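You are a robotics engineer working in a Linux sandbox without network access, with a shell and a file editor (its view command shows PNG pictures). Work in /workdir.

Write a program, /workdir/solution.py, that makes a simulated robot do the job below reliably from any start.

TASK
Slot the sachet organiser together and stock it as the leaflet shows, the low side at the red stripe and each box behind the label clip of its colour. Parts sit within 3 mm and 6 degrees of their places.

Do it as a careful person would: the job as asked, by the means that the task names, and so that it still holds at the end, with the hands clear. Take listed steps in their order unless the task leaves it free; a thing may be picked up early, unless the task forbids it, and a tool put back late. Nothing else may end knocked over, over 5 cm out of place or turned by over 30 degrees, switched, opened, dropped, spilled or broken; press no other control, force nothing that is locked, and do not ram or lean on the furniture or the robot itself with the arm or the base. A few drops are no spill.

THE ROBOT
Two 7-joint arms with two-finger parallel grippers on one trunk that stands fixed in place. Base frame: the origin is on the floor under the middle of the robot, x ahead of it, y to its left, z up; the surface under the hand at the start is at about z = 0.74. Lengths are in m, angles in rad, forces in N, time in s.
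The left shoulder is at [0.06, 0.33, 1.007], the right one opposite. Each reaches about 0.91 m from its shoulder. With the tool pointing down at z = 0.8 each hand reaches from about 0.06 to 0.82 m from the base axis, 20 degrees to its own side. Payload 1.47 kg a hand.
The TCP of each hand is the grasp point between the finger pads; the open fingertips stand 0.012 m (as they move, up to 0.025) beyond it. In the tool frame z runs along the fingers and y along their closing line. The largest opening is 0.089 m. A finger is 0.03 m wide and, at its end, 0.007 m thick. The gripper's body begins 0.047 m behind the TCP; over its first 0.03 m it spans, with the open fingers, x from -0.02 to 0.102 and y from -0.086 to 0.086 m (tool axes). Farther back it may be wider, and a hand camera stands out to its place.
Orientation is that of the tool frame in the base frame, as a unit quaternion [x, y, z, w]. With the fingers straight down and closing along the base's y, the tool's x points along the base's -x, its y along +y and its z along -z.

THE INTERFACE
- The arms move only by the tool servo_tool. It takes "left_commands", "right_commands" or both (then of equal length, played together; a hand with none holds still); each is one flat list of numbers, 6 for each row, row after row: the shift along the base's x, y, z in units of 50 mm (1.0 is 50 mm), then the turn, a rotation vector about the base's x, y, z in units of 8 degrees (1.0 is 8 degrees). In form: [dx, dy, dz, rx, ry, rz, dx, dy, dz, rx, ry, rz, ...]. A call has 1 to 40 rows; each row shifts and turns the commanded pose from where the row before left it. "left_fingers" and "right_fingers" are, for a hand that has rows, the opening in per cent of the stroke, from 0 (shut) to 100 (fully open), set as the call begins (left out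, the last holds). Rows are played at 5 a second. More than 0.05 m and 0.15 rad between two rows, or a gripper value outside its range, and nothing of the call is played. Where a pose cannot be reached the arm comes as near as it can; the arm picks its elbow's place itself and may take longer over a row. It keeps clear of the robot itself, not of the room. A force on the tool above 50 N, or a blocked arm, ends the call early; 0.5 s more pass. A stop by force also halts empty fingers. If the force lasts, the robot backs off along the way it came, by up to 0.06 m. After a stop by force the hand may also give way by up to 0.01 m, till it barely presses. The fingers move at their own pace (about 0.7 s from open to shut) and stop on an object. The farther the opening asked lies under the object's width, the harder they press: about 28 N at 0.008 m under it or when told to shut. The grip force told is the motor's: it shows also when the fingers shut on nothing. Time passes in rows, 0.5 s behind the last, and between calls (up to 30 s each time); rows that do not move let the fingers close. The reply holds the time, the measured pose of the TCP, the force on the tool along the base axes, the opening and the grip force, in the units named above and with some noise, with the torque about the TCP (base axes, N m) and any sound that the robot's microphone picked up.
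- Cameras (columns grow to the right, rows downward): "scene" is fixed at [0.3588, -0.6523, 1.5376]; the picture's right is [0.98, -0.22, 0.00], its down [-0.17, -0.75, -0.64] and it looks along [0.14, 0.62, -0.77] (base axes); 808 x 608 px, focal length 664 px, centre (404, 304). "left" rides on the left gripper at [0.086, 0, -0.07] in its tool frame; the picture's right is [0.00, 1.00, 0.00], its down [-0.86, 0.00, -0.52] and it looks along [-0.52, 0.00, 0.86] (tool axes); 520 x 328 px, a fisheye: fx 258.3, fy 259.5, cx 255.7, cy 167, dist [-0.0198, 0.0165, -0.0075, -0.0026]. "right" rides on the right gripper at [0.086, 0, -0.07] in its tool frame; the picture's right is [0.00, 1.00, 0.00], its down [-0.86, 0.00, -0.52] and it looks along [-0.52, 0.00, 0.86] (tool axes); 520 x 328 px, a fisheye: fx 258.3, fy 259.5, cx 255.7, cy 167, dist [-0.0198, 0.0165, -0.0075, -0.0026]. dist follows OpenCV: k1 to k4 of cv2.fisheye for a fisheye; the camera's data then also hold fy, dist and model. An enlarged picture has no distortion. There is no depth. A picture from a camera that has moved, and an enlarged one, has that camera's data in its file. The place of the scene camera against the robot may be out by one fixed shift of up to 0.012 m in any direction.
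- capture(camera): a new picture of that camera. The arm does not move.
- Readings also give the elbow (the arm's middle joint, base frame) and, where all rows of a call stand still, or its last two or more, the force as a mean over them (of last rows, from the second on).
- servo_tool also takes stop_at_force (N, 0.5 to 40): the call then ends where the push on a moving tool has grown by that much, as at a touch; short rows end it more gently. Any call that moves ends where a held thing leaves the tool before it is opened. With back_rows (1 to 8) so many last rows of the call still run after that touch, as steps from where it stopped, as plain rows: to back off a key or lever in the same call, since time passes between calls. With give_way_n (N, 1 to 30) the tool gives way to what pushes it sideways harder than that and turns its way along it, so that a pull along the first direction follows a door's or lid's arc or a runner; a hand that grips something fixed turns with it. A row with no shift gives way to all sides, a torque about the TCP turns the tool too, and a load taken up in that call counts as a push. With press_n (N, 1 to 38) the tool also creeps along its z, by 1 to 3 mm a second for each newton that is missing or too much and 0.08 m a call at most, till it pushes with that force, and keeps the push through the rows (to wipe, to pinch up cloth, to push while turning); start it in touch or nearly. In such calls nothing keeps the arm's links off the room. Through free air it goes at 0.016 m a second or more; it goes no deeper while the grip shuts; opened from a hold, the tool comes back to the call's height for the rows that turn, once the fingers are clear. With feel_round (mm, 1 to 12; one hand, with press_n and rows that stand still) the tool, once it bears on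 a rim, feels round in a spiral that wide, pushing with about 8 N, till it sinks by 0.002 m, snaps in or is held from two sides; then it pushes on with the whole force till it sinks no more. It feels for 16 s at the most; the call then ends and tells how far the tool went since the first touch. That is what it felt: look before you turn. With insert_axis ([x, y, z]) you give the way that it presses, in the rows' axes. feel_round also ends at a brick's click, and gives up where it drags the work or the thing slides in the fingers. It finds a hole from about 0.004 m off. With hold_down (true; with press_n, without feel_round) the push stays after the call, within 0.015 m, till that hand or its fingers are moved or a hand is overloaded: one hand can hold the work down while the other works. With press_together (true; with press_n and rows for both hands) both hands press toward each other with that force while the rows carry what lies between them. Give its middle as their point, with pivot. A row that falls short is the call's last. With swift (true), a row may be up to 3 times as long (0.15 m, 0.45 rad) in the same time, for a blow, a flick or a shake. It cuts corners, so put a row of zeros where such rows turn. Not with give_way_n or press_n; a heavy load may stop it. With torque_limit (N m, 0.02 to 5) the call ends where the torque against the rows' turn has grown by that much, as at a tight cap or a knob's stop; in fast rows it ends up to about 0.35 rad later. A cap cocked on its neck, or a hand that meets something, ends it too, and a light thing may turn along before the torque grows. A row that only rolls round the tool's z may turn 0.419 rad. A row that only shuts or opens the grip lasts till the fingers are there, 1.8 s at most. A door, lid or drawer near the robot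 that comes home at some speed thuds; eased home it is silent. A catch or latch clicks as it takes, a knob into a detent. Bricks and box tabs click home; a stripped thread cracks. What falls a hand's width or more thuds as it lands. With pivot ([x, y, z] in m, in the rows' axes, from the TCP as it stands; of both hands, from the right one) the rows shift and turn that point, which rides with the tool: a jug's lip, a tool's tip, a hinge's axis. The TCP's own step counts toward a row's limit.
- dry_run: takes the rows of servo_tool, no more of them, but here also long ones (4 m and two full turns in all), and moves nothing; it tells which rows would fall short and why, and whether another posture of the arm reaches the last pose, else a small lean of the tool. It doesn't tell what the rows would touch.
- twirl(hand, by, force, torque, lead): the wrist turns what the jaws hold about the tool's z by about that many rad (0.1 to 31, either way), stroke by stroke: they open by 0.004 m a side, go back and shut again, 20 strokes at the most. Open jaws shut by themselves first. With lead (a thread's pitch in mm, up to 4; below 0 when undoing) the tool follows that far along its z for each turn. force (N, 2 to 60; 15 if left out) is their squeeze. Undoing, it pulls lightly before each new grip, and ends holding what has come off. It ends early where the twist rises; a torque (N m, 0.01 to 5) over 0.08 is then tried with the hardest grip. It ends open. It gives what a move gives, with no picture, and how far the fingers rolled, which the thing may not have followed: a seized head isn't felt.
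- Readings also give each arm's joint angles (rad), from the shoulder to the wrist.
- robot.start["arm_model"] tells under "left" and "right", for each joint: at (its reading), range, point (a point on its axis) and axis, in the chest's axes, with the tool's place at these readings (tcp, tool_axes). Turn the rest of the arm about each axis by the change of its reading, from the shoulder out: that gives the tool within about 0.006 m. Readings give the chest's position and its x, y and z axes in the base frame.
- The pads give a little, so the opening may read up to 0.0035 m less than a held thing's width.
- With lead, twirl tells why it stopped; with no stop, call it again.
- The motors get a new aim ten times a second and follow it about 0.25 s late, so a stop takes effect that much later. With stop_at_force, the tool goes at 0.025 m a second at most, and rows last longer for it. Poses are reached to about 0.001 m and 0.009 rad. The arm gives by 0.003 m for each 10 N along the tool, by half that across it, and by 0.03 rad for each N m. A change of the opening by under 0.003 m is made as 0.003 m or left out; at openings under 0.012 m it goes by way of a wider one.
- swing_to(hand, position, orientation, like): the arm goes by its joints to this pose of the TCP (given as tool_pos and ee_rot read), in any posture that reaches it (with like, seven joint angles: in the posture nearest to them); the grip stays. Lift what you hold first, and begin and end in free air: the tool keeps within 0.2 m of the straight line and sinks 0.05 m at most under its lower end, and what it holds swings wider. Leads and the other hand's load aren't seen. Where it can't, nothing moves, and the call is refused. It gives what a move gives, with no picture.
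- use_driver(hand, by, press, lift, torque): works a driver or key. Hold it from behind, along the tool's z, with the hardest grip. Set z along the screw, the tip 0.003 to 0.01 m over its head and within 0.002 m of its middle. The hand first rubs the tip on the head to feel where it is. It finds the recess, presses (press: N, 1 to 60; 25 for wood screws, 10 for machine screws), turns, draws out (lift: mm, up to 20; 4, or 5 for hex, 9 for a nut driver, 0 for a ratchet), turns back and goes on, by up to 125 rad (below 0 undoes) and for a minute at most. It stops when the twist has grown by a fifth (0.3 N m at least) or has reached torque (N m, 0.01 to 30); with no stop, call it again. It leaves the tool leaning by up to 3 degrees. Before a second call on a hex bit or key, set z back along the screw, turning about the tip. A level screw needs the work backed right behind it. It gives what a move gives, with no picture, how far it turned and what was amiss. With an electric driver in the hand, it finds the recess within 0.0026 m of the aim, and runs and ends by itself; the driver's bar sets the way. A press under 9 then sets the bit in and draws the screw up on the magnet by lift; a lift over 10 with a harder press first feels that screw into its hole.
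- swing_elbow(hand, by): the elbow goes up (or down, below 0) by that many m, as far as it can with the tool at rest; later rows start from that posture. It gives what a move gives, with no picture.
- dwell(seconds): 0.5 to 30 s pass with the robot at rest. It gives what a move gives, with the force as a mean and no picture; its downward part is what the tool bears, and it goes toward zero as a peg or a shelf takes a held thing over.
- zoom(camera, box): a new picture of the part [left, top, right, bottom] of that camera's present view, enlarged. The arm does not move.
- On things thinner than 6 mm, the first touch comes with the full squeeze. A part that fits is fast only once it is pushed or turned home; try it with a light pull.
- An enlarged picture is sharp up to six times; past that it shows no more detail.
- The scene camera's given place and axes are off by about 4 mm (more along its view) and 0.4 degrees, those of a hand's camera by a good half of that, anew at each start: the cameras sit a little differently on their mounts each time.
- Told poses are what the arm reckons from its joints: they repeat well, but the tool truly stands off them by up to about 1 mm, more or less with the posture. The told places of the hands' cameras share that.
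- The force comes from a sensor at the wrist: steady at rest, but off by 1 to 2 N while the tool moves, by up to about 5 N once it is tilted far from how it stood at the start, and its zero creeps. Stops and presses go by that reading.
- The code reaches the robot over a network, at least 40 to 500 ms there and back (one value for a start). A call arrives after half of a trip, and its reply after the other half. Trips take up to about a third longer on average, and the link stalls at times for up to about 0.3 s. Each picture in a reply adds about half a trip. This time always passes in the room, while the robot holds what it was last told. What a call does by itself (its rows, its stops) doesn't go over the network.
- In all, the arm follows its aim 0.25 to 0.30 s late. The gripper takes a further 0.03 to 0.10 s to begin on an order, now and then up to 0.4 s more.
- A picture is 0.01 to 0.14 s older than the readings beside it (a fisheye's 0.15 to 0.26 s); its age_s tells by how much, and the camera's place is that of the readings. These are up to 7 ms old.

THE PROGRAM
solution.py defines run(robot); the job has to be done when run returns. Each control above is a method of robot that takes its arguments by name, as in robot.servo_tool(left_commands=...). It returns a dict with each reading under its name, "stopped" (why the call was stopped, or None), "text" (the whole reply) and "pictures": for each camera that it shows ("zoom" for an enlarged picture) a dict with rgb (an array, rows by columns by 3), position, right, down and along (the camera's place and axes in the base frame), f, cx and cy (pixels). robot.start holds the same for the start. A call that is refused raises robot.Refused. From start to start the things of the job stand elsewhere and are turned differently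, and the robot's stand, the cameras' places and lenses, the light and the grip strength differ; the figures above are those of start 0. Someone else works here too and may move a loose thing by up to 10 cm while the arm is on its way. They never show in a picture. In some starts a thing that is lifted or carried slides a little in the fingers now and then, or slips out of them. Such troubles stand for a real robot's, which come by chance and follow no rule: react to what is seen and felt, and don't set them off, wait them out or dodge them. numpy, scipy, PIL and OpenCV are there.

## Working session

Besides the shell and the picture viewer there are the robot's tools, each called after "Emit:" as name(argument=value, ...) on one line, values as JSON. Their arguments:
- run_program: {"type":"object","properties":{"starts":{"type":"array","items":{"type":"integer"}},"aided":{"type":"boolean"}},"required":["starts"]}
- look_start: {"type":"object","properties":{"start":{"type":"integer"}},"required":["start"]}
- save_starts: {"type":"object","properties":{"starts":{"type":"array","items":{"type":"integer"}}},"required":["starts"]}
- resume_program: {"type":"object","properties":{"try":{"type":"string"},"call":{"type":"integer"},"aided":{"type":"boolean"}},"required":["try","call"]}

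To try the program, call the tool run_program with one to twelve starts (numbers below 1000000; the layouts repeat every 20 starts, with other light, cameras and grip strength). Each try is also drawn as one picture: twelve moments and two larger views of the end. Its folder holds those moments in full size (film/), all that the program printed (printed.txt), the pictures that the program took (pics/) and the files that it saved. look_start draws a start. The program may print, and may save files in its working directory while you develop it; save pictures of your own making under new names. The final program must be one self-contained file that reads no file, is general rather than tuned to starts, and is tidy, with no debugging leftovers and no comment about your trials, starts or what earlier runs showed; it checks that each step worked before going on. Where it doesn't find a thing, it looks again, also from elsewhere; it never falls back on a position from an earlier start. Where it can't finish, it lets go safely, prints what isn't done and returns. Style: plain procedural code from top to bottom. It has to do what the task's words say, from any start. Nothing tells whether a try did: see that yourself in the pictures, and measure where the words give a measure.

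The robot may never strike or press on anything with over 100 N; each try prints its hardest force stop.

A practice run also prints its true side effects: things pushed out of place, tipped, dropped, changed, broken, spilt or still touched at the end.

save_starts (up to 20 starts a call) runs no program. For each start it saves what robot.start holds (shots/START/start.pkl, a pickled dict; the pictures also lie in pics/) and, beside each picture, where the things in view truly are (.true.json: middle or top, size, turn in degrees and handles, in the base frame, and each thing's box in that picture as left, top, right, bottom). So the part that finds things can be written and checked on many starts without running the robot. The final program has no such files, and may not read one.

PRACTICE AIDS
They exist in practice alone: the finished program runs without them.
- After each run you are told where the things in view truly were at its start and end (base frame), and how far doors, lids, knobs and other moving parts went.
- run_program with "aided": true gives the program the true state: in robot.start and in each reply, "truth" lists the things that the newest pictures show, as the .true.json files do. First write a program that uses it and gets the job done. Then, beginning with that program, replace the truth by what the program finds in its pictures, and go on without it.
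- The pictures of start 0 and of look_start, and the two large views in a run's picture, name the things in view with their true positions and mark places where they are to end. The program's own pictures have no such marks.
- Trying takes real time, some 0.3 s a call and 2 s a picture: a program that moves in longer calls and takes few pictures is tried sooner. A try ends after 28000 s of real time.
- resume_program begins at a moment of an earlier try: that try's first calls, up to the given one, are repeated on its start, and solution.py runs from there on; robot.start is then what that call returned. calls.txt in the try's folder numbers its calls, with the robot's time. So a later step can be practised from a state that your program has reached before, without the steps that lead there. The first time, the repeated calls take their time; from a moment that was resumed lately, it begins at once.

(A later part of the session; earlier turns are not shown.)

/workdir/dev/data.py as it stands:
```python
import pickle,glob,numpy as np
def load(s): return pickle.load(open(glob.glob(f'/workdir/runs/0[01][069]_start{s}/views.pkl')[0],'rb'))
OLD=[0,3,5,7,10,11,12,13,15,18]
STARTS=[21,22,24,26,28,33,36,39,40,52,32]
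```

```bash
cd /workdir; cat dev/p2*.py; cat dev/p3*.py
```

```text
# ---------------------------------------------------------------- the arms

SHOULDERS = {"left": np.array([0.06, 0.33, 1.007]), "right": np.array([0.06, -0.33, 1.007])}
SIDES = {"left": 1, "right": -1}
OTHER = {"left": "right", "right": "left"}
UPPER_ARM, UPPER_ARM_KINK = np.hypot(0.293, 0.0525), np.arctan2(0.0525, 0.293)
FOREARM, FOREARM_KINK = np.hypot(0.3425, 0.0775), np.arctan2(0.0775, 0.3425)
WRIST_OFFSET, WRIST_TO_TCP = 0.076, 0.2468
LONGEST_SPAN = 0.644
STROKE = 0.089


def dot(a, b):
    return np.sum(a * b, -1)


def angle_about(axis, a, b):
    return np.arctan2(dot(np.cross(a, b), axis), dot(a, b))


def posture(hand, tools):
    """Joint angles with the elbow on top, and the span from shoulder to wrist, for tool poses."""
    side, along = tools[..., :3, 0], tools[..., :3, 2]
    wrist = tools[..., :3, 3] - WRIST_TO_TCP * along - SHOULDERS[hand]
    forearm = unit(wrist * (1, 1, 0))
    for _ in range(6):
        offset = unit(forearm - along * dot(forearm, along)[..., None])
        x, y, z = np.moveaxis(wrist - WRIST_OFFSET * offset, -1, 0)
        azimuth, span = np.arctan2(y, x), np.sqrt(x * x + y * y + z * z)
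        bend = np.arccos(np.clip((span ** 2 - UPPER_ARM ** 2 - FOREARM ** 2) / (2 * UPPER_ARM * FOREARM), -1, 1))
        lift = (np.arctan2(np.hypot(x, y), z) - UPPER_ARM_KINK
                - np.arctan2(FOREARM * np.sin(bend), UPPER_ARM + FOREARM * np.cos(bend)))
        elbow = bend + UPPER_ARM_KINK + FOREARM_KINK
        level = np.sin(lift + elbow)
        forearm = np.stack([level * np.cos(azimuth), level * np.sin(azimuth), np.cos(lift + elbow)], -1)
    across = np.stack([-np.sin(azimuth), np.cos(azimuth), 0 * azimuth], -1)
    mirror = -SIDES[hand]
    return np.stack([mirror * azimuth, lift, 0 * lift, elbow,
                     mirror * angle_about(forearm, across, np.cross(forearm, along)),
                     np.arccos(np.clip(dot(forearm, along), -1, 1)),
                     mirror * angle_about(along, offset, side)], -1), span


def strain(hand, tools):
    """How near tool poses come to the arm's limits: 0 is easy, over 1 is out of reach."""
    angles, span = posture(hand, tools)
    joints = np.abs(np.moveaxis(angles, -1, 0))
    limits = [(span, 0.58, LONGEST_SPAN), (span, 0.26, 0.17), (joints[0], 1.3, 2.0), (joints[4], 1.2, 2.6),
              (joints[5], 0.7, 0.3), (joints[5], 2.3, 2.8), (joints[6], 2.3, 2.9)]
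    return np.max([np.maximum((value - easy) / (limit - easy), 0) for value, easy, limit in limits], 0)


def eased(hand, tool, span=0.63, most=40):
    """The pose, tipped outward about the TCP by as few degrees as bring it within the span."""
    axis = np.cross(unit((tool[:3, 3] - SHOULDERS[hand]) * (1, 1, 0)), (0, 0, 1))
    tools = np.repeat(tool[None], 21, 0)
    tools[:, :3, :3] = Rotation.from_rotvec(np.outer(np.linspace(0, most * DEG, 21), axis)).as_matrix() @ tool[:3, :3]
    return tools[np.argmin(np.maximum(posture(hand, tools)[1], span))]


def tool_pose(job, hand):
    pose = shift(*job.reply[f"{hand}_tool_pos"])
    pose[:3, :3] = Rotation.from_quat(job.reply[f"{hand}_ee_rot"]).as_matrix()
    return pose


def opening_of(job, hand):
    return job.reply[f"{hand}_width"]


def follow(job, hand, path, opening=None, force=None):
    """Goes along the poses in straight rows, or until it feels the force; tells whether it got there."""
    rows = []
    for start, goal in zip([job.aims[hand], *path], path):
        way = goal[:3, 3] - start[:3, 3]
        twist = Rotation.from_matrix(goal[:3, :3] @ start[:3, :3].T).as_rotvec()
        count = int(max(np.linalg.norm(way) / 0.04, np.linalg.norm(twist) / 0.14)) + 1
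        rows += [np.r_[way / 0.05, twist / (8 * DEG)] / count] * count
    options = {} if force is None else {"stop_at_force": force}
    if opening is not None:
        options[f"{hand}_fingers"] = float(np.clip(100 * opening / STROKE, 0, 100))
    for first in range(0, len(rows), 40):
        job.reply = job.robot.servo_tool(**{f"{hand}_commands": np.ravel(rows[first:first + 40]).tolist()}, **options)
        if job.reply["stopped"]:
            break
    arrived = not job.reply["stopped"] and distance(tool_pose(job, hand), path[-1]) < 10 * MM
    job.aims[hand] = path[-1] if arrived else tool_pose(job, hand)
    return arrived


def move(job, hand, goal, opening=None, force=None):
    return follow(job, hand, [goal], opening, force)


def set_fingers(job, hand, opening):
    move(job, hand, job.aims[hand], opening)


def press(job, hand, **options):
    """Lets the tool creep down until it bears on something."""
    job.reply = job.robot.servo_tool(**{f"{hand}_commands": [0] * 48}, insert_axis=[0, 0, -1], **options)
    job.aims[hand] = tool_pose(job, hand)


def swing(job, hand, goal):
    """Goes to the goal by the joints, which also puts the elbow back on top."""
    angles = np.clip(posture(hand, goal)[0], -3.05, 3.05)
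    try:
        job.reply = job.robot.swing_to(hand=hand, position=goal[:3, 3].tolist(), like=angles.tolist(),
                                       orientation=Rotation.from_matrix(goal[:3, :3]).as_quat().tolist())
    except job.robot.Refused:
        return follow(job, hand, glide(hand, job.aims[hand], goal))
    job.aims[hand] = tool_pose(job, hand) if job.reply["stopped"] else goal
    return not job.reply["stopped"]


def glide(hand, start, goal):
    """A straight path between two poses that turns the way round that the wrist allows."""
    spin = wrap(heading(goal @ inverse(start)))
    paths = []
    for angle in (spin, spin - 2 * np.pi * np.sign(spin)):
        rest = difference(start, turn(z=-angle) @ goal)[3:]
        count = int(max(distance(start, goal) / 0.035, (abs(angle) + np.linalg.norm(rest)) / 0.12)) + 1
        path = np.array([turn(z=t * angle) @ start @ turn(*t * rest) for t in np.arange(1, count + 1) / count])
        path[:, :3, 3] = np.linspace(start[:3, 3], goal[:3, 3], count + 1)[1:]
        paths.append([eased(hand, pose) for pose in path[:-1]] + [goal])
    return min(paths, key=lambda path: np.abs(np.diff(posture(hand, np.array([start, *path]))[0][:, 6])).sum())


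def skyline(job):
    """The height of the tallest thing that stands on the table."""
    return max(corners_of(thing)[:, 2].max() for thing in job.things.values() if thing.carrier not in HANDS)


def at_height(pose, z):
    return shift(z=max(z - pose[2, 3], 0)) @ pose


def rise(job, hand):
    """Takes an empty hand straight up out from between things, and on to a height for travel."""
    start, clear = job.aims[hand], skyline(job) + 0.06
    if start[2, 3] < clear - 5 * MM:
        follow(job, hand, [at_height(start, min(start[2, 3] + 0.04, clear)), eased(hand, at_height(start, clear))])


def park(job, hand):
    rest = shift(0.25, 0.62 * SIDES[hand], 1.08) @ pointing_down(SIDES[hand])
    if distance(job.aims[hand], rest) > 0.02:
        rise(job, hand)
        swing(job, hand, rest)


def go_to(job, hand, goal):
    """Brings an empty hand over everything to the goal or above it, with the other arm out of the way."""
    park(job, OTHER[hand])
    job.hand = hand
    rise(job, hand)
    swing(job, hand, eased(hand, at_height(goal, skyline(job) + 0.06)))


def carry(job, hand, part, grip, goal):
    """Lifts the held part just over everything and brings the tool to the goal or above it."""
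    hanging, floor = apply(inverse(grip), part.model.corners), skyline(job) + 0.015
    start = job.aims[hand]
    ends = [start, goal]
    for _ in range(3):
        ends = [eased(hand, shift(z=max(floor - apply(end, hanging)[:, 2].min(), 0)) @ end) for end in ends]
    straight = shift(z=min(ends[0][2, 3] - start[2, 3], 0.03)) @ start
    return follow(job, hand, [straight, ends[0], *glide(hand, *ends)])


# ---------------------------------------------------------------- choosing a grip

# For each kind of part: the top's height, and the choices of (turn, width), place along it and
# depth of the fingertips under the top, the best first.
ACROSS, ALONG = (0, 180), (90, 270)
GRIPS = {
    "wall": (wall_top(0), {5: ACROSS}, (0, -25, 25), (34, 26)),
    "low rail": (RAIL_HEIGHTS[0], {5: ACROSS}, (0, -12, 12, -65, 65), (28, 20)),
    "medium rail": (RAIL_HEIGHTS[1], {5: ACROSS}, (0, -12, 12, -65, 65), (28, 20)),
    "tall rail": (RAIL_HEIGHTS[2], {5: ACROSS}, (0, -12, 12, -65, 65), (32, 24)),
    "header": (75, {5: ACROSS}, (0, -20, 20), (32, 22)),
    "clip": (22, {12: ACROSS}, (0, -8, 8), (18, 14, 10)),
    "short box": (75, {40: ACROSS, 56: ALONG}, (0, -8, 8), (24, 18, 12, 8)),
    "tall box": (113, {40: ACROSS, 56: ALONG}, (0, -8, 8), (28, 22, 16, 12, 8)),
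}
LEANS = (0, 10, -10, 20, -20, 30, -30, 40)
PLAY = 8 * MM

# How far over its seat a part first meets the organiser.
ENTRY = {"wall": 8 * MM, "low rail": 50 * MM, "medium rail": 68 * MM, "tall rail": 86 * MM, "header": 30 * MM,
         "clip": 18 * MM, "short box": 72 * MM, "tall box": 90 * MM}


@cache
def grips_for(kind):
    """Ways to hold a kind of part: the tool's pose in the part's frame, the width and a cost."""
    top, sides, places, depths = GRIPS[kind]
    grips = []
    for (width, yaws), x, depth, lean in product(sides.items(), places, depths, LEANS):
        for yaw in yaws:
            along = turn(z=(yaw % 180) * DEG) @ shift(x * MM, 0, (top - depth) * MM)
            if kind == "wall":
                along[2, 3] += (wall_top(x) - top) * MM
            pose = along @ pointing_down((yaw - yaw % 180) * DEG, lean * DEG) @ shift(z=-fingertip(width * MM))
            cost = (lean / 25) ** 2 + abs(x) / 15 + 2 * (depths[0] / depth - 1)
            grips.append(SimpleNamespace(pose=pose, width=width * MM, cost=cost))
    return grips


def clearance(tool, opening, things):
    """The least gap between the gripper and the table or the things, which count as solid to the table."""
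    points = apply(tool, gripper_model(round(opening / MM)).points)
    least = points[:, 2].min() - TABLE
    for thing in things:
        if np.linalg.norm(thing.pose[:2, 3] - tool[:2, 3]) < 0.3:
            local = apply(inverse(thing.pose), points[points[:, 2] < thing.pose[2, 3] + 0.14])
            for planes in thing.model.hulls:
                planes = planes[planes[:, 2] > -0.5]
                least = min(least, (local @ planes[:, :3].T + planes[:, 3]).max(1).min(initial=1))
    return least


def crowding(gap):
    return np.inf if gap < 0.5 * MM else 4 * max(1 - gap / (7 * MM), 0) ** 2


def choose(job, part, goals, hands=HANDS):
    """The best hand, grip and goal for taking the part to one of the goals; its cost is endless if there is none."""
    grips = grips_for(part.kind)
    poses, others = np.array([grip.pose for grip in grips]), all_but(job, [part])
    options = []
    for hand, goal in product(hands, goals):
        strains = np.array([np.maximum(strain(hand, pose @ poses), strain(hand, shift(z=lift) @ pose @ poses))
                            for pose, lift in ((part.pose, 0.03), (goal, ENTRY[part.kind] + 5 * MM))])
        costs = 2 * (strains ** 2).sum(0) + 0.2 * (hand != job.hand)
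        options += [(cost + grip.cost, hand, goal, grip)
                    for cost, grip, worst in zip(costs, grips, strains.max(0)) if worst < 1]
    best = SimpleNamespace(cost=np.inf, part=part)
    for cost, hand, goal, grip in sorted(options, key=lambda option: option[0]):
        if cost >= best.cost:
            break
        cost += crowding(clearance(goal @ grip.pose, grip.width + 4 * MM, others))
        if cost < best.cost:
            cost += crowding(clearance(part.pose @ grip.pose, grip.width + 2 * PLAY, others))
        if cost < best.cost and clearance(part.pose @ grip.pose, grip.width + 2 * PLAY, [part]) > MM:
            best = SimpleNamespace(cost=cost, part=part, hand=hand, goal=goal, grip=grip.pose, width=grip.width)
    return best
```

```bash
cd /workdir; cat dev/p4*.py
```

```text
# ---------------------------------------------------------------- pictures

AHEAD = (106, 154, 406, 156)
WIDE = (96, 163, 416, 165)


def as_view(hand, picture, tool, opening):
    told = np.eye(4)
    told[:3] = np.column_stack([picture[key] for key in ("right", "down", "along", "position")])
    smooth = cv2.GaussianBlur(picture["rgb"].astype(np.float32), (0, 0), 0.9)
    slopes = [cv2.Sobel(smooth, -1, dx, 1 - dx) / 8 for dx in (1, 0)]
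    grain = np.median(np.linalg.norm(slopes[0], axis=2))
    faint = 3 * grain + 0.015 * cv2.blur(smooth.mean(2), (9, 9))
    steep = np.linalg.norm(slopes, axis=(0, 3)) > faint
    return SimpleNamespace(
        hand=hand, told=told, f=picture["f"], centre=np.array([picture["cx"], picture["cy"]]) - 0.5,
        smooth=smooth, slopes=slopes, faint=faint, striped=cv2.blur(np.float32(steep), (11, 11)) > 0.6, masks={},
        gripper=SimpleNamespace(pose=tool, model=gripper_model(round(opening / MM))), opening=opening)


def take_view(job, hand, box=AHEAD):
    picture = job.robot.zoom(camera=hand, box=list(box))["pictures"]["zoom"]
    return as_view(hand, picture, tool_pose(job, hand), opening_of(job, hand))


def camera_of(job, view):
    return view.told @ job.mounts[view.hand]


def project(job, view, points):
    local = apply(inverse(camera_of(job, view)), points)
    return view.centre + view.f * local[..., :2] / np.maximum(local[..., 2:], 5 * MM)


def sample(image, pixels):
    return cv2.remap(image, pixels.astype(np.float32), None, cv2.INTER_LINEAR)


def in_sight(job, view, points, things):
    """Which points lie inside the picture with neither a thing nor the gripper before them."""
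    eye, pixels = camera_of(job, view)[:3, 3], project(job, view, points)
    seen = np.all((pixels > 3) & (pixels < np.array(view.faint.shape[::-1]) - 4), 1)
    for thing in things:
        local, planes = inverse(thing.pose), thing.model.pieces
        start = apply(local, eye)
        outside = planes[..., :3] @ start + planes[..., 3] + (-MM if thing is view.gripper else 0.1 * MM)
        rate = np.tensordot(apply(local, points[seen]) - start, planes[..., :3], (1, 2)) + 1e-12
        enter = np.where(rate < 0, -outside / rate, -np.inf).max(2)
        leave = np.where(rate > 0, -outside / rate, np.inf).min(2)
        seen[seen] = ~np.any((enter > 0) & (enter < np.minimum(leave, 1)), 1)
    return seen


def silhouette(job, view, things, grow=0):
    mask = np.zeros(view.faint.shape, np.uint8)
    for thing in things:
        for corners in apply(thing.pose, thing.model.corners).reshape(-1, 8, 3):
            if apply(inverse(camera_of(job, view)), corners)[:, 2].min() > 5 * MM:
                cv2.fillConvexPoly(mask, cv2.convexHull(project(job, view, corners).round().astype(np.int32)), 1)
    return cv2.dilate(mask, np.ones((2 * grow + 1,) * 2, np.uint8)) > 0


# ---------------------------------------------------------------- finding things by colour

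# Ranges of hue (degrees), with the saturation that belongs to a patch and the one that makes it sure.
COLOURS = {"pink": (-50, 1, 0.1, 0.25), "red": (1, 24, 0.22, 0.42), "brown": (24, 57, 0.17, 0.22),
           "wood": (47, 68, 0.25, 0.3), "yellow": (64, 100, 0.35, 0.55), "green": (108, 160, 0.12, 0.32),
           "blue": (-145, -95, 0.12, 0.3)}
TABLE_TINT = np.array([0.05, 0.14])
CELL = 2.5 * MM
GRID = np.stack(np.meshgrid(np.arange(0.12, 1.0, CELL), np.arange(-0.85, 0.85, CELL)), -1)


def colour_ratios(view):
    return -np.diff(np.log(view.smooth + 4), axis=2)


def colour_cast(views):
    """The tint of a camera, judged from the table that fills most of these views."""
    return np.median([colour_ratios(view)[view.smooth[..., 0] > np.median(view.smooth[..., 0])][:10 ** 5]
                      for view in views], (0, 1)) - TABLE_TINT


def colour_mask(job, view, colour):
    a, b = np.moveaxis(colour_ratios(view) - job.casts[view.hand], 2, 0)
    if colour == "grey":
        return (np.abs(a) < 0.12) & (b > -0.25) & (b < 0.04)
    low, high, pale, sure = COLOURS[colour]
    hue = np.arctan2(b, a) / DEG
    depth = np.hypot(a, b) * (hue > low) * (hue <= high) * (view.smooth.max(2) > 18)
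    labels = cv2.connectedComponents(cv2.morphologyEx(np.uint8(depth > pale), cv2.MORPH_CLOSE, np.ones((5, 5))))[1]
    return np.isin(labels, labels[cv2.erode(np.uint8(depth > sure), np.ones((3, 3))) > 0])


def evidence(job, view, colour, known):
    """The pixels that show the colour, and all that could: neither hidden nor on striped sachets."""
    if colour not in view.masks:
        view.masks[colour] = colour_mask(job, view, colour)
    free = ~silhouette(job, view, [view.gripper, *known], 1)
    return np.dstack([free & view.masks[colour], free & (view.masks[colour] | ~view.striped)])


def footprints(job, views, colour, heights, known):
    """For each cell of the table, how much of the colour the views show over it at each of the heights."""
    counts = np.zeros((len(heights), *GRID.shape))
    for view in views:
        layers = np.float32(evidence(job, view, colour, known))
        for count, height in zip(counts, heights):
            count += sample(layers, project(job, view, np.insert(GRID, 2, TABLE + height, 2)))
    return (counts[..., 0] / np.maximum(counts[..., 1], 1)).astype(np.float32)


def best_places(maps, size, yaws):
    """The poses at which rectangles best cover the colour of their maps, given as (map, middle, sides)."""
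    half = int(np.hypot(*size) / 2 / CELL) + 9
    cells = np.stack(np.meshgrid(*[np.arange(-half, half + 1) * CELL] * 2), -1)
    scores = np.zeros((len(yaws), *GRID.shape[:2]), np.float32)
    for cover, middle, sides in maps:
        solid = cv2.morphologyEx(cover, cv2.MORPH_CLOSE, np.ones((int(min(*sides, 0.04) / CELL) | 1,) * 2))
        for score, yaw in zip(scores, yaws):
            beyond = (np.abs(cells @ turn(z=yaw)[:2, :2] - middle) - np.array(sides) / 2).max(2)
            inner, ring = np.clip(0.5 - beyond / CELL, 0, 1), (beyond > CELL) & (beyond < 6 * CELL)
            score += cv2.filter2D(solid, -1, inner / inner.sum() - ring / ring.sum()) / len(maps)
    best, places = scores.max(0), []
    enough = max(0.6 * best.max(), 0.08)
    while len(places) < 3 and best.max() > enough:
        row, column = np.unravel_index(best.argmax(), best.shape)
        places.append(shift(*GRID[row, column], TABLE) @ turn(z=yaws[scores[:, row, column].argmax()]))
        best[np.linalg.norm(GRID - GRID[row, column], axis=2) < max(size) / 2] = 0
    return places


# ---------------------------------------------------------------- fitting models to edges

def edge_profiles(job, view, members, others, reach):
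    """For the members' visible edge points: the picture's edges along each normal, within the reach."""
    points = np.concatenate([apply(thing.pose, thing.model.points) for thing in members])
    directions = np.concatenate([thing.model.directions @ thing.pose[:3, :3].T for thing in members])
    seen = in_sight(job, view, points, members + others + [view.gripper] * (members[0].kind != "pads"))
    points, directions = points[seen], directions[seen]
    if len(points) < 4:
        return None
    pixels = project(job, view, points)
    rates = np.stack([project(job, view, points + 1e-4 * axis) - pixels for axis in np.eye(3)], 2) / 1e-4
    along = np.einsum("nij,nj->ni", rates, directions)
    tangents = unit(along)
    normals = tangents[:, ::-1] * (1, -1)
    pull = np.einsum("ni,nij->nj", normals, rates)
    scale = np.linalg.norm(pull, axis=1)
    half = int(min(reach * scale.max(), 120)) + 3
    line = pixels[:, None] + normals[:, None] * np.arange(-half, half + 1)[:, None]
    slopes = np.mean([[sample(slope, line + side * tangents[:, None]) for slope in view.slopes]
                      for side in (-1.5, 0, 1.5)], 0)
    across, lengthwise = (np.linalg.norm(np.einsum("inmc,ni->nmc", slopes, way), axis=2)
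                          for way in (normals, tangents))
    before, after = np.roll(across, 1, 1), np.roll(across, -1, 1)
    strength = np.maximum(across - lengthwise, 0) ** 2 * (across > before) * (across >= after)
    strength = strength / (strength + sample(view.faint, line) ** 2 + 1e-6)
    vertex = np.clip((after - before) / np.maximum(4 * across - 2 * before - 2 * after, 1e-6), -0.5, 0.5)
    return SimpleNamespace(view=view, points=points, pull=pull, scale=scale, strength=strength,
                           offsets=np.arange(-half, half + 1) + vertex, weight=np.linalg.norm(along, axis=1) / scale)


def motion(profile, frame):
    """How many pixels each edge point moves along its normal for a nudge in the given frame."""
    lever = np.cross(profile.points - frame[:3, 3], profile.pull)
    return np.hstack([profile.pull @ frame[:3, :3], lever @ frame[:3, :3]])


def best_nudge(profiles, frame, spread, radius):
    """Tries all nudges within the spread, a millimetre or so apart, for the one that lies on most edges."""
    steps = np.repeat([1.2 * MM, min(1.2 * MM / radius, 4 * DEG)], 3)
    trials = np.array(list(product(*[np.arange(-n, n + 1) for n in (spread / steps).astype(int)]))) * steps
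    scores = -0.01 * (np.sum((trials / (spread + 1e-9)) ** 2, 1))
    total = sum(profile.weight.sum() for profile in profiles)
    stride = int(total / 500) + 1
    for profile in profiles:
        width = 2 * int(0.6 * MM * np.median(profile.scale) + 0.5) + 1
        near = cv2.blur(cv2.dilate(profile.strength, np.ones((1, width))), (3, 1))
        near[:, [0, -1]] = 0
        for row, rate, weight in zip(near[::stride], motion(profile, frame)[::stride], profile.weight[::stride]):
            scores += row.take((trials @ rate + len(row) / 2).astype(int), mode="clip") * weight * stride / total
    return trials[scores.argmax()]


def matches(profile, expected, tolerance):
    """The offset of the best edge near the expected one for each point, and a weight for it."""
    pixels = np.maximum(tolerance * profile.scale, 1.0)[:, None]
    merit = profile.strength * np.exp(-0.5 * ((profile.offsets - expected[:, None]) / pixels) ** 2)
    best = np.arange(len(merit)), merit.argmax(1)
    return profile.offsets[best], merit[best] * profile.weight


def settle(profiles, rates, prior, expected=None):
    """Least squares on the nearest edges: the nudge, and the share of edges that bear out its worst shift."""
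    expected = expected or [np.zeros(len(rate)) for rate in rates]
    scaled = np.vstack(rates) * prior
    for tolerance in np.array([1, 1, 0.7, 0.7, 0.5, 0.5, 0.4, 0.4]) * MM:
        offsets, weights = np.hstack([matches(*pair, tolerance) for pair in zip(profiles, expected)])
        step = prior * np.linalg.solve((scaled.T * weights) @ scaled + 4 * np.eye(len(prior)),
                                       scaled.T @ (weights * offsets))
        expected = [rate @ step for rate in rates]
    telling = scaled[:, :3][:, prior[:3] >= prior[:3].max()] ** 2
    whole = np.hstack([profile.weight for profile in profiles])
    return step, np.min((weights @ telling) / (whole @ telling + 1e-9))


def fit(job, views, members, others, spread, frame=None):
    """The move within the spread that lays the members on the views' edges, and how well they lie there."""
    frame = members[0].pose if frame is None else frame
    radius = max(np.linalg.norm(apply(inverse(frame) @ m.pose, m.model.corners), axis=1).max() for m in members)
    change, support = np.eye(4), 0.0
    for reach in (np.linalg.norm(spread[:3]) + radius * spread[3:].max(), 3 * MM, 2 * MM):
        moved = [placed(member, change @ member.pose) for member in members]
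        profiles = [p for p in (edge_profiles(job, view, moved, others, reach) for view in views) if p]
        if not profiles:
            return change, 0.0
        here = change @ frame
        if reach > 3 * MM:
            step = best_nudge(profiles, here, spread, radius)
        else:
            step, support = settle(profiles, [motion(profile, here) for profile in profiles], spread)
        change = here @ nudge(step) @ inverse(frame)
    return change, support


def level(distance, degrees):
    """The spread of a thing that can only slide and turn on its support."""
    return np.array([distance * MM, distance * MM, 0, 0, 0, degrees * DEG])


def calibrate(job, hand, views, base):
    """Finds how a hand's camera really sits from its views of the base and of its own finger pads."""
    prior = np.array([8 * MM, 8 * MM, 0, 0, 0, 3 * DEG] + [3 * MM] * 3 + [0.4 * DEG] * 3)
    sights = []
    for view in views:
        pads = SimpleNamespace(kind="pads", pose=view.gripper.pose, model=pads_model(view.opening))
        for thing, spread in ((base, [10, 10, 4, 0, 0, 3 * DEG / MM]), (pads, [5, 5, 5, 0, 0, 0])):
            change = fit(job, [view], [thing], [], np.array(spread) * MM)[0]
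            sights.append((view, thing, difference(thing.pose, change @ thing.pose)))
    for reach in (14 * MM, 2 * MM, 2 * MM):
        profiles, rates, expected = [], [], []
        for view, thing, offset in sights:
            profile = edge_profiles(job, view, [thing], [], reach)
            if profile:
                own = motion(profile, thing.pose)
                profiles.append(profile)
                rates.append(np.hstack([own * (thing is base), -motion(profile, camera_of(job, view))]))
                expected.append(own @ offset * (reach > 2 * MM))
        step, support = settle(profiles, rates, prior, expected)
        base.pose, job.mounts[hand] = base.pose @ nudge(step[:6]), job.mounts[hand] @ nudge(step[6:])
    return support


# ---------------------------------------------------------------- knowing where things are

NOWHERE = shift(9, 0, TABLE)
SURE = 0.3
BOARDS = ("base", "rail rack", "wall rack")


def all_things():
    things = [new_thing(name, name, NOWHERE) for name in BOARDS]
    things += [new_thing(name, kind, NOWHERE @ place, rack) for rack in RACKS for name, kind, place in RACKS[rack]]
    for colour in BACK_ROW + FRONT_ROW:
        things.append(new_thing(f"{colour} box", "tall box" if colour in BACK_ROW else "short box", NOWHERE))
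    things += [new_thing(f"{colour} clip", "clip", NOWHERE) for colour in BACK_ROW + FRONT_ROW]
    return {thing.name: thing for thing in things}


def colour_of(thing):
    return "grey" if thing.kind == "base" else "wood" if thing.kind in RACKS else thing.name.split()[0]


def colour_share(job, views, thing, others):
    """How much of the thing's outline in the views is filled with its colour."""
    hits, pixels = sum(evidence(job, view, colour_of(thing), others)[silhouette(job, view, [thing])].sum(0)
                       for view in views)
    return hits / (pixels + 20)


def guesses(job, views, thing, others):
    """The poses on the table at which the views show something of the thing's colour and size."""
    *size, height = np.ptp(thing.model.corners, axis=0)
    if thing.kind == "base":
        grey, red = (footprints(job, views, colour, [height], others)[0] for colour in ("grey", "red"))
        return best_places([(grey, (0, 0), size), (red, (0, -0.075), (0.2, 0.006))], size, np.arange(0, 360, 4) * DEG)
    if thing.kind in RACKS:
        cover = footprints(job, views, "wood", [height], others)[0]
        return [place @ turn(z=yaw) @ shift(y=y * MM) for yaw in np.arange(4) * np.pi / 2 for y in (0, -30, 30)
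                for place in best_places([(cover, (0, 0), size)], size, np.arange(0, 180, 6) * DEG)]
    low, high = footprints(job, views, colour_of(thing), [2 * MM, 0.8 * height], others)
    maps = [(low, (0, 0), size), (np.minimum(low, high), (0, 0), size)]
    return [place @ turn(z=yaw * DEG) for yaw in ((0,) if thing.kind == "clip" else (0, 45, 90, 135))
            for place in best_places(maps, size, np.arange(0, 180, 10) * DEG)]


def try_pose(job, views, members, others, pose):
    """Fits a thing with its load from the given pose on: how sure the result is, and the move to it."""
    start = pose @ inverse(members[0].pose)
    moved = [placed(member, start @ member.pose) for member in members]
    change, support = fit(job, views, moved, others, level(18, 9) if members[0].kind in BOARDS else level(14, 23))
    for member in moved:
        member.pose = change @ member.pose
    return support * min(colour_share(job, views, moved[0], others + moved[1:]) / 0.7, 1), change @ start


def locate(job, views, thing):
    """Looks for a thing where it was, and else anywhere in the views; tells whether it was found."""
    members = [thing, *load_of(job, thing.name)]
    others = all_but(job, members)
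    tries = [try_pose(job, views, members, others, thing.pose)]
    if tries[0][0] < SURE + 0.2:
        tries += [try_pose(job, views, members, others, pose) for pose in guesses(job, views, thing, others)]
    merit, change = max(tries, key=lambda result: result[0])
    found = merit > (SURE - 0.1 if near(thing.pose, change @ thing.pose, 5 * MM, 5) else SURE)
    if found:
        for member in members:
            member.pose = change @ member.pose
    return found
```

```bash
cd /workdir; cat dev/p5*.py; cat dev/dbg.py; cat dev/x5.py; cat dev/truth.py
```

```text
# ---------------------------------------------------------------- looking

def require(condition, trouble):
    if not condition:
        raise RuntimeError(trouble)


def survey(job, x=0.44):
    """Views of the whole table from high up."""
    views = []
    for hand in HANDS:
        for y, lean in ((0.44, 42), (0.44, 24), (0.13, 24), (0.13, 42)):
            go_to(job, hand, shift(x, SIDES[hand] * y, 1.12) @ pointing_down(0, lean * DEG))
            views.append(take_view(job, hand, WIDE))
    return views


def nearer_hand(pose):
    return "left" if pose[1, 3] > 0 else "right"


def circle(job, hand, place, z):
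    """Views of a place from three sides."""
    way = (place[:3, 3] - SHOULDERS[hand]) * (1, 1, 0)
    x, y, _ = SHOULDERS[hand] + unit(way) * np.clip(np.linalg.norm(way), 0.3, 0.62)
    views = []
    for yaw in np.arctan2(way[1], way[0]) + np.array([-110, 0, 110]) * DEG:
        go_to(job, hand, shift(x, y, z) @ pointing_down(yaw))
        views.append(take_view(job, hand))
    return views


def search(job, thing):
    """Looks for a thing round its last place, then over the whole table from two rows of viewpoints."""
    if abs(thing.pose[0, 3]) < 1 and locate(job, circle(job, nearer_hand(thing.pose), thing.pose, 1.05), thing):
        return
    require(any(locate(job, survey(job, x), thing) for x in (0.52, 0.36)), f"the {thing.name} isn't to be found")


def get_bearings(job):
    """Finds the base, learns from it how the cameras sit, and then finds all the other things."""
    base, views = job.things["base"], survey(job)
    for hand in HANDS:
        job.casts[hand] = colour_cast([view for view in views if view.hand == hand])
    if not locate(job, views, base):
        search(job, base)
    for hand in HANDS[::-1]:
        for _ in range(3):
            close = circle(job, hand, base.pose, 0.92)
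            if locate(job, close[1:2], base) and calibrate(job, hand, close, base, []) > SURE:
                break
            job.mounts[hand] = np.eye(4)
            search(job, base)
    loose = [thing for thing in all_but(job, [base]) if not thing.carrier]
    for thing in [thing for thing in loose if not locate(job, views, thing)]:
        search(job, thing)


# ---------------------------------------------------------------- picking and putting

def support_of(job, thing):
    return job.things.get(thing.carrier, thing)


def holds(job, plan):
    return plan.width * 0.7 < opening_of(job, plan.hand) < plan.width * 1.05 + 1.5 * MM


def pick(job, plan):
    """Takes a last look at the part and grips it; tells whether the hand now holds it."""
    part, hand, expected = plan.part, plan.hand, plan.part.pose
    go_to(job, hand, expected @ plan.grip @ shift(z=-0.09))
    if not locate(job, [take_view(job, hand)], support_of(job, part)):
        search(job, support_of(job, part))
        return False
    if not near(expected, part.pose, 8 * MM, 12):
        return False
    tool, opening = part.pose @ plan.grip, plan.width + 2 * PLAY
    move(job, hand, eased(hand, at_height(tool, job.aims[hand][2, 3])), opening)
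    if follow(job, hand, [shift(z=0.04) @ tool, tool], force=5):
        set_fingers(job, hand, 0)
        if holds(job, plan):
            plan.origin = part.carrier, part.pose
            part.carrier = hand
            return True
        set_fingers(job, hand, opening)
    return False


def line_up(job, plan, board, seat):
    """Carries the held part to just over a seat, as seen from high up and then from close by."""
    part, hand = plan.part, plan.hand
    for _ in range(4):
        expected = board.pose
        carry(job, hand, part, plan.grip, expected @ seat @ plan.grip)
        if not holds(job, plan):
            return False
        if not sight(job, plan, board):
            move(job, hand, eased(hand, shift(z=0.15) @ job.aims[hand]))
            sight(job, plan, board)
        elif near(expected, board.pose, 10 * MM, 5):
            hover = eased(hand, shift(z=ENTRY[part.kind] + 0.02) @ board.pose @ seat @ plan.grip)
            above = eased(hand, at_height(hover, job.aims[hand][2, 3]))
            if follow(job, hand, [above, hover], force=8) and sight(job, plan, board):
                return holds(job, plan)
    return False


def sight(job, plan, board):
    plan.part.pose = tool_pose(job, plan.hand) @ inverse(plan.grip)
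    return locate(job, [take_view(job, plan.hand)], board)


def lower(job, plan, goal):
    """Lowers the held part till it bears on something, feeling round if that is too high; tells whether it is in."""
    hand, tool = plan.hand, goal @ plan.grip
    move(job, hand, shift(z=ENTRY[plan.part.kind] + 5 * MM) @ tool)
    move(job, hand, shift(z=2 * MM) @ tool, force=7)
    if holds(job, plan):
        press(job, hand, press_n=6)
    if holds(job, plan) and job.aims[hand][2, 3] > tool[2, 3] + 2.5 * MM:
        press(job, hand, press_n=8, feel_round=5)
        return "two sides" in str(job.reply["stopped"]) and job.aims[hand][2, 3] < tool[2, 3] + 0.02
    return True


def let_go(job, plan, carrier, pose):
    set_fingers(job, plan.hand, max(opening_of(job, plan.hand) + 5 * MM, 16 * MM))
    plan.part.carrier, plan.part.pose = carrier, pose
    rise(job, plan.hand)


def put(job, plan, board, seat):
    """Sets the held part into its seat; tells whether it went in."""
    for _ in range(3):
        if not line_up(job, plan, board, seat):
            return False
        seated = lower(job, plan, board.pose @ seat)
        if not holds(job, plan):
            return False
        if seated:
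            let_go(job, plan, board.name, board.pose @ seat)
            return True
    return False


def recover(job, plan):
    part, tool = plan.part, tool_pose(job, plan.hand)
    require(not holds(job, plan), f"the {part.name} doesn't go in")
    set_fingers(job, plan.hand, 0.03)
    pose = tool @ inverse(plan.grip)
    part.carrier, part.pose = None, shift(*pose[:2, 3], TABLE) @ turn(z=heading(pose))
    search(job, part)


# ---------------------------------------------------------------- the job

def plan_for(job, name):
    goal = job.things["base"].pose @ SEATS[name]
    if name in job.things:
        return choose(job, job.things[name], [goal, goal @ turn(z=np.pi)])
    walls = [thing for thing in job.things.values() if thing.kind == "wall" and thing.name not in job.filled.values()]
    return min((choose(job, wall, [goal]) for wall in walls), key=lambda plan: plan.cost)


def fill(job, step):
    """Fills a step's open seats, the hardest first."""
    base = job.things["base"]
    for _ in range(3 * len(step) + 3):
        plans = {name: plan_for(job, name) for name in step if name not in job.filled}
        if not plans:
            return
        name = max(plans, key=lambda name: plans[name].cost)
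        plan = plans[name]
        require(plan.cost < np.inf, f"no hand can bring the {plan.part.name} to its place")
        seat = inverse(base.pose) @ plan.goal
        if pick(job, plan):
            if put(job, plan, base, seat):
                job.filled[name] = plan.part.name
            else:
                recover(job, plan)
    require(False, "too many tries")


def inspect(job, names):
    base = job.things["base"]
    views = circle(job, nearer_hand(base.pose), base.pose, skyline(job) + 0.08)
    return locate(job, views, base)


def run(robot):
    job = SimpleNamespace(robot=robot, reply=robot.start, things=all_things(), filled={}, hand="left",
                          aims={}, casts={}, mounts={hand: np.eye(4) for hand in HANDS})
    job.aims = {hand: tool_pose(job, hand) for hand in HANDS}
    try:
        get_bearings(job)
        for step in STEPS:
            fill(job, step)
            inspect(job, step)
    except (RuntimeError, robot.Refused) as trouble:
        print(f"Stopped, because {trouble}. Not done:", ", ".join(name for name in SEATS if name not in job.filled))
    for hand in HANDS:
        park(job, hand)


import pickle, time, os, functools
LOG=open('log.txt','w') if 'runs' in os.getcwd() else None
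DBG=SimpleNamespace(job=None,n=0,truth=None,depth=0,tag='')
def P(*a): print('%4.0f'%DBG.job.reply['time'] if DBG.job else '',' '*DBG.depth+' '.join(str(x) for x in a),file=LOG,flush=True)
def TR():
    return things_from_truth(DBG.truth) if DBG.truth else {}
def fmt(d): return '(%.1f %.1f %.1f|%.1f)'%(*(d[:3]/MM),d[5]/DEG)
def err(t,pose=None):
    T=TR(); pose=t.pose if pose is None else pose
    if not T: return ''
    if t.kind=='wall': c=min((x for x in T.values() if x.kind=='wall'),key=lambda x:distance(x.pose,pose))
    elif t.kind=='wall rack': return err(new_thing('wall','wall',pose@RACKS['wall rack'][0][2]))
    elif t.kind=='rail rack': return err(new_thing('low rail','low rail',pose@RACKS['rail rack'][0][2]))
    elif t.name in T: c=T[t.name]
    else: return ''
    d=difference(pose,c.pose); d[5]=wrap(heading(c.pose)-heading(pose))
    if t.kind not in ('wall','base'): d[5]=wrap(2*d[5])/2
    return fmt(d)+(' tilt %s'%c.tilt if c.tilt else '')
class Spy:
    def __init__(s,r): s.r=r; s.start=r.start; s.Refused=r.Refused; DBG.truth=r.start.get('truth'); s.calls=0
    def __getattr__(s,k):
        f=getattr(s.r,k)
        def g(**kw):
            before=TR(); s.calls+=1
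            try: r=f(**kw)
            except s.Refused as e: P('REFUSED',k,str(e)[:150]); raise
            DBG.truth=r.get('truth')
            st=r.get('stopped')
            if st and 'as much as was asked' not in st: P('STOP call',s.calls,k,st[:140])
            if 'sound' in r.get('text','') : P('SOUND',[l for l in r['text'].split('\n') if 'sound' in l][:1])
            if 'feel_round' in kw: P('FEEL',[l for l in r['text'].split('\n') if 'first touch' in l])
            held=[t for t in DBG.job.things.values() if t.carrier in HANDS] if DBG.job else []
            for n,t in TR().items():
                if n in before and not any(h.kind==t.kind for h in held) and (distance(t.pose,before[n].pose)>0.004 or abs(t.tilt-before[n].tilt)>4):
                    P('MOVED call',s.calls,k,n,(before[n].pose[:3,3]*1000).round(),'->',(t.pose[:3,3]*1000).round(),'dyaw %.0f'%(wrap(heading(t.pose)-heading(before[n].pose))/DEG),'tilt',t.tilt,'hand',np.round(DBG.job.aims[DBG.job.hand][:3,3]*1000))
            return r
        return g
def state(job): return dict(things={n:(t.kind,t.pose.copy(),t.carrier) for n,t in job.things.items()},mounts=dict(job.mounts),casts=dict(job.casts),filled=dict(job.filled),hand=job.hand)
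_as_view=as_view
def as_view(hand,picture,tool,opening):
    DBG.n+=1; os.makedirs('v',exist_ok=True)
    pickle.dump(dict(picture,hand=hand,tool=tool,opening=opening,truth=DBG.truth,tag=DBG.tag,state=state(DBG.job),call=DBG.job.robot.calls),open('v/%03d.pkl'%DBG.n,'wb'))
    v=_as_view(hand,picture,tool,opening); v.n=DBG.n; return v
def spy(name,before=None,after=None):
    f=globals()[name]
    def g(*a,**k):
        if a and hasattr(a[0],'things'): DBG.job=a[0]
        if before: P(name,before(*a,**k)); DBG.depth+=1
        try: r=f(*a,**k)
        finally: DBG.depth-=bool(before)
        if after:
            m=after(r,*a,**k)
            if m is not None: P(name,'=',m)
        return r
    globals()[name]=g
MERITS=[]
def inhand(job,plan): return err(plan.part,tool_pose(job,plan.hand)@inverse(plan.grip))+' w %.1f'%(opening_of(job,plan.hand)/MM)
def _m(): r=' '.join('%.2f'%m for m in MERITS[:1])+('/'+' '.join('%.2f'%m for m in sorted(MERITS[1:])[::-1][:2]) if MERITS[1:] else ''); MERITS.clear(); return r
spy('try_pose',after=lambda r,*a:MERITS.append(r[0]))
spy('locate',after=lambda r,job,views,t,*a:'%s v%d %s %s err %s'%(t.name,views[-1].n,bool(r),_m(),err(t)))
spy('calibrate',after=lambda r,job,h,*a:'%s %.2f %s %s'%(h,r,(difference(np.eye(4),job.mounts[h])/([MM]*3+[DEG]*3)).round(2),err(job.things['base'])))
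spy('get_bearings',before=lambda job:'')
spy('search',before=lambda job,t,*a:t.name)
spy('pick',before=lambda job,p:'%s %s cost %.1f grip %s lean %.0f call %d'%(p.part.name,p.hand,p.cost,(p.grip[:3,3]/MM).round(),np.arcsin(p.grip[2,0])/DEG,job.robot.calls),after=lambda r,job,p:'%s %s'%(r,inhand(job,p)))
spy('put',before=lambda job,p,*a:'',after=lambda r,job,p,*a:'%s %s'%(r,err(p.part)))
spy('sight',after=lambda r,job,p,*a:'hand '+inhand(job,p))
spy('lower',after=lambda r,job,p,goal:'%s h %.1f %s %s'%(r,(job.aims[p.hand]-goal@p.grip)[2,3]/MM,err(p.part,goal),np.round(job.reply[p.hand+'_ft_force'],1)))
spy('recover',before=lambda job,p:'%s %s'%(p.part.name,inhand(job,p)))
spy('inspect',before=lambda job,n:'')
def final(job):
    T=TR()
    if not T: return
    B=T['base'].pose; out=[]
    for n,seat in SEATS.items():
        e=err(new_thing(n,'wall' if 'slot' in n else job.things[n].kind,B@seat))
        if e: out.append(n+e)
    P('FINAL',' '.join(out))
_run=run
def run(robot):
    t0=time.time()
    try: _run(Spy(robot))
    finally: final(DBG.job); P('real %.0f s, calls %d, views %d'%(time.time()-t0,DBG.job.robot.calls,DBG.n))

def recover(job,plan):
    part=plan.part; P('SKIP',part.name,inhand(job,plan)); set_fingers(job,plan.hand,0.03); job.reply=job.robot.dwell(seconds=1)
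    T=TR(); pose=tool_pose(job,plan.hand)@inverse(plan.grip)
    c=[t for t in T.values() if t.kind==part.kind and (t.name==part.name or t.kind=='wall')]
    c=sorted(c,key=lambda t:distance(t.pose,pose))
    if c: P('LANDED',[t for t in DBG.truth if abs(t['centre'][0]-c[0].pose[0,3])<1e-4 and abs(t['centre'][1]-c[0].pose[1,3])<1e-4],'hand',pose[:3,3].round(3),'in base',fmt(difference(T['base'].pose,c[0].pose)))
    part.carrier=None; part.pose=NOWHERE
    circle(job,plan.hand,pose,1.05)
    name=min((n for n in SEATS if n not in job.filled),key=lambda n:distance(job.things['base'].pose@SEATS[n],plan.goal)); job.filled[name]=part.name


TRUE_NAMES = {'green tea box':'green box','spiced tea box':'red box','sweetener box':'pink box','sugar box':'brown box','organiser base':'base'}
def things_from_truth(truth):
    T={}; walls=[]
    for t in truth:
        n=TRUE_NAMES.get(t['name'],t['name'].replace(' label','')); yaw=t['yaw']*DEG; c=t['centre']
        kind='wall' if 'wall' in n else 'clip' if 'clip' in n else ('tall box' if t['size'][2]>0.1 else 'short box') if 'box' in n else n
        if kind=='wall': yaw+=np.pi/2; n='wall %d'%(len(walls)+1); walls.append(n)
        T[n]=SimpleNamespace(name=n,kind=kind,pose=shift(c[0],c[1],t['foot_top_z'][0])@turn(z=yaw),tilt=t['tilt'],size=t['size'])
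    return T
def add_racks(T):
    w=[T['wall %d'%i].pose for i in (1,2,3,4)]
    p=w[0].copy(); p[:3,3]=np.mean([x[:3,3] for x in w],0); p[2,3]=0.74
    T['wall rack']=SimpleNamespace(name='wall rack',kind='wall rack',pose=p)
    r=T['medium rail'].pose@shift(0,0.02,-0.004)
    T['rail rack']=SimpleNamespace(name='rail rack',kind='rail rack',pose=r)
    T['header']=SimpleNamespace(name='header',kind='header',pose=r@shift(0,0.06,0.016))
```

```bash
cd /workdir; cat dev/vis.py; cat dev/sum.py; cat dev/t_find.py; cat dev/t_plan.py; cat dev/tile.py; ls runs; ls /tmp/*.pkl; ls start0/pics shots/0
```

```text
import sys,time,pickle; sys.path.insert(0,'/workdir/dev')
from data import *; from tile import tile
def PARTS(*n): return ''.join(open(f'/workdir/dev/{p}.py').read() for p in n)
exec(PARTS('p1_shapes','p2_arms','p3_plans','p4_vision','truth'))
def mk(v): 
    w=as_view(v['hand'],v,v['tool'],v['opening']); w.tag=v['tag']; w.rgb=v['rgb']; return w
def newjob(): return SimpleNamespace(mounts={h:np.eye(4) for h in HANDS},casts={},table=0.74,things={},hand='left')
def draw(job,view,members,others=(),k=1,img=None,c=(0,255,0),gain=1.3):
    if img is None: img=cv2.resize(np.clip(view.rgb*float(gain),0,255).astype(np.uint8),None,fx=k,fy=k,interpolation=cv2.INTER_CUBIC)
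    P=np.concatenate([apply(t.pose,t.model.points) for t in members]); P=P[in_sight(job,view,P,list(members)+list(others)+[view.gripper])]
    for u in (project(job,view,P)+0.5)*k: img[int(u[1]),int(u[0])]=c
    return img
def rec(run,n):
    v=pickle.load(open(f'/workdir/runs/{run}/v/{n:03d}.pkl','rb')); w=mk(v); st=v['state']; job=newjob()
    job.mounts,job.casts,job.filled,job.hand=st['mounts'],st['casts'],st['filled'],st['hand']
    job.things={k:new_thing(k,kind,pose,c) for k,(kind,pose,c) in st['things'].items()}
    w.truth=things_from_truth(v['truth']) if v['truth'] else {}; w.raw=v
    return job,w
import sys,re
for d in sys.argv[1:]:
    print('==',d); line=''
    for l in open(d+'/log.txt'):
        t,l=l[:4].strip(),l[5:].strip()
        if l.startswith('pick ') and '=' not in l:
            if line: print(line)
            m=re.match(r'pick (.*) (left|right) cost (\S+) grip \[(.*)\] lean (\S+) call (\d+)',l); line='%s#%s %s %s c%s L%s |'%(t,m[6],m[1],m[2][0],m[3],m[5])
        elif l.startswith('locate') and line:
            m=re.match(r'locate = (.*) v(\d+) (\w+) (.*) err ?(.*)',l); line+=' %s%s'%('' if m[3]=='True' else 'v%s!'%m[2],m[4].replace('0.','.'))
            if m[1]=='base': be=m[5]
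        elif l.startswith('pick = False'): line+=' MISS'+l[12:]
        elif l.startswith('sight'): hand=l[13:]
        elif l.startswith('lower'): line+=' B%s H%s L %s'%(be,hand.split(' w ')[0],re.sub(r' \[.*','',l[8:]).replace('True ','').replace('False','NO'))
        elif l.startswith('FEEL'): line+=' FEEL'
        elif l.startswith(('search','recover')): line+=' '+l[:30].upper()
        elif l.startswith('inspect'): line+=' I'
        elif l.startswith('FINAL'): print(line); line=''; print(l)
exec(open('/workdir/dev/vis.py').read())
_tp=try_pose; M=[]
def try_pose(*a):
    r=_tp(*a); M.append((r[0],r[1]@a[2][0].pose)); return r
for s in [int(x) for x in sys.argv[1:]] or STARTS:
    d=load(s); T=things_from_truth(d['start']['truth']); add_racks(T); job=newjob(); t0=time.time()
    A=[mk(v) for v in d['views']]; V=[v for v in A if v.tag=='survey']; job.things=all_things(); out=[]
    for h in HANDS: job.casts[h]=colour_cast([v for v in V if v.hand==h])
    locate(job,V,job.things['base'])
    for h in HANDS: calibrate(job,h,[v for v in A if v.tag=='cal' and v.hand==h],job.things['base'],[])
    for n,t in job.things.items():
        if t.carrier: continue
        M.clear(); ok=locate(job,V,t); e=''
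        m=sorted(M,key=lambda x:-x[0]); m=[m[0][0]]+[x[0] for x in m if np.abs(difference(m[0][1],x[1])/(0.005,0.005,1,1,1,0.1)).max()>1]+[0]
        if n in T:
            sym=360 if n in BOARDS else 180
            e=(distance(T[n].pose,t.pose)/MM,((heading(t.pose)-heading(T[n].pose))/DEG+sym/2)%sym-sym/2)
            e='(%.0f,%.0f)'%e if e[0]>5 or abs(e[1])>5 else ''
        out.append('%s%s%.0f/%.0f%s'%(n[:2] if n[:2]!='ba' else 'B','' if ok else '!!',m[0]*100,m[1]*100,e))
    print(s,' '.join(out),'%.0fs'%(time.time()-t0),flush=True)
    pickle.dump(({n:(t.kind,t.pose,t.carrier) for n,t in job.things.items()},job.mounts,job.casts),open(f'/tmp/lay{s}.pkl','wb'))
import json,glob,time
exec(''.join(open(f'/workdir/dev/{p}.py').read() for p in ('p1_shapes','p2_arms','p3_plans','truth')))
for st in range(20):
    for f in glob.glob(f'shots/{st}/pics/*scene.true.json'):
        d=json.load(open(f)); d=d if isinstance(d,list) else d.get('things',d)
    T=things_from_truth(d); add_racks(T)
    for n,k,p in (('blue clip','clip',(0.33,0.1)),('yellow clip','clip',(0.33,-0.1)),('blue box','tall box',(0.4,0.55)),('yellow box','tall box',(0.35,-0.3))):
        T[n]=SimpleNamespace(name=n,kind=k,pose=shift(*p,0.74)@turn(z=st))
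    job=SimpleNamespace(things=T,table=0.74,hand='right'); out=[]; t0=time.time()
    for name,seat in SEATS.items():
        part=T[name.replace('slot','wall')]; g=T['base'].pose@seat
        goals=[g] if part.kind=='wall' else [g,g@turn(z=np.pi)]
        b=choose(job,part,goals); part.pose=g
        if b is None: out.append(name+':NONE')
        else:
            job.hand=b.hand
            if b.cost>4: out.append('%s:%.0f'%(name,b.cost))
    print(st,'%.1fs'%(time.time()-t0),' '.join(out))
import sys
from PIL import Image
def tile(files,cols,out,scale=1.0):
    ims=[Image.open(f).convert('RGB') if isinstance(f,str) else Image.fromarray(f) for f in files]
    w=max(i.width for i in ims);h=max(i.height for i in ims)
    rows=(len(ims)+cols-1)//cols
    W=Image.new('RGB',(w*cols,h*rows))
    for k,i in enumerate(ims): W.paste(i,((k%cols)*w,(k//cols)*h))
    if scale!=1: W=W.resize((int(W.width*scale),int(W.height*scale)),Image.LANCZOS)
    W.save(out)
if __name__=='__main__':
    tile(sys.argv[3:],int(sys.argv[1]),'/workdir/pics/t.png',float(sys.argv[2]))
002_start0
003_start0
004_start0
005_start1
005_start13
005_start18
006_start0
006_start10
006_start11
006_start12
006_start13
006_start15
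006_start18
006_start3
006_start5
006_start7
007_start17
007_start3
007_start5
007_start9
008_start9
009_start32
010_start21
010_start22
010_start24
010_start26
010_start28
010_start33
010_start36
010_start39
010_start40
010_start52
011_start8
012_start8
013_start41
014_start41
015_start41
016_start41
016_start42
016_start43
016_start44
016_start45
016_start47
016_start48
016_start50
/tmp/MT.pkl
/tmp/R41.pkl
/tmp/R44.pkl
/tmp/lay0.pkl
/tmp/lay1.pkl
/tmp/lay10.pkl
/tmp/lay11.pkl
/tmp/lay12.pkl
/tmp/lay13.pkl
/tmp/lay15.pkl
/tmp/lay16.pkl
/tmp/lay18.pkl
/tmp/lay19.pkl
/tmp/lay2.pkl
/tmp/lay21.pkl
/tmp/lay22.pkl
/tmp/lay24.pkl
/tmp/lay26.pkl
/tmp/lay28.pkl
/tmp/lay3.pkl
/tmp/lay32.pkl
/tmp/lay33.pkl
/tmp/lay36.pkl
/tmp/lay39.pkl
/tmp/lay4.pkl
/tmp/lay40.pkl
/tmp/lay5.pkl
/tmp/lay52.pkl
/tmp/lay6.pkl
/tmp/lay7.pkl
/tmp/lay8.pkl
shots/0:
pics
start.pkl

start0/pics:
000_left.json
000_left.png
000_right.json
000_right.png
000_scene.json
000_scene.png
```

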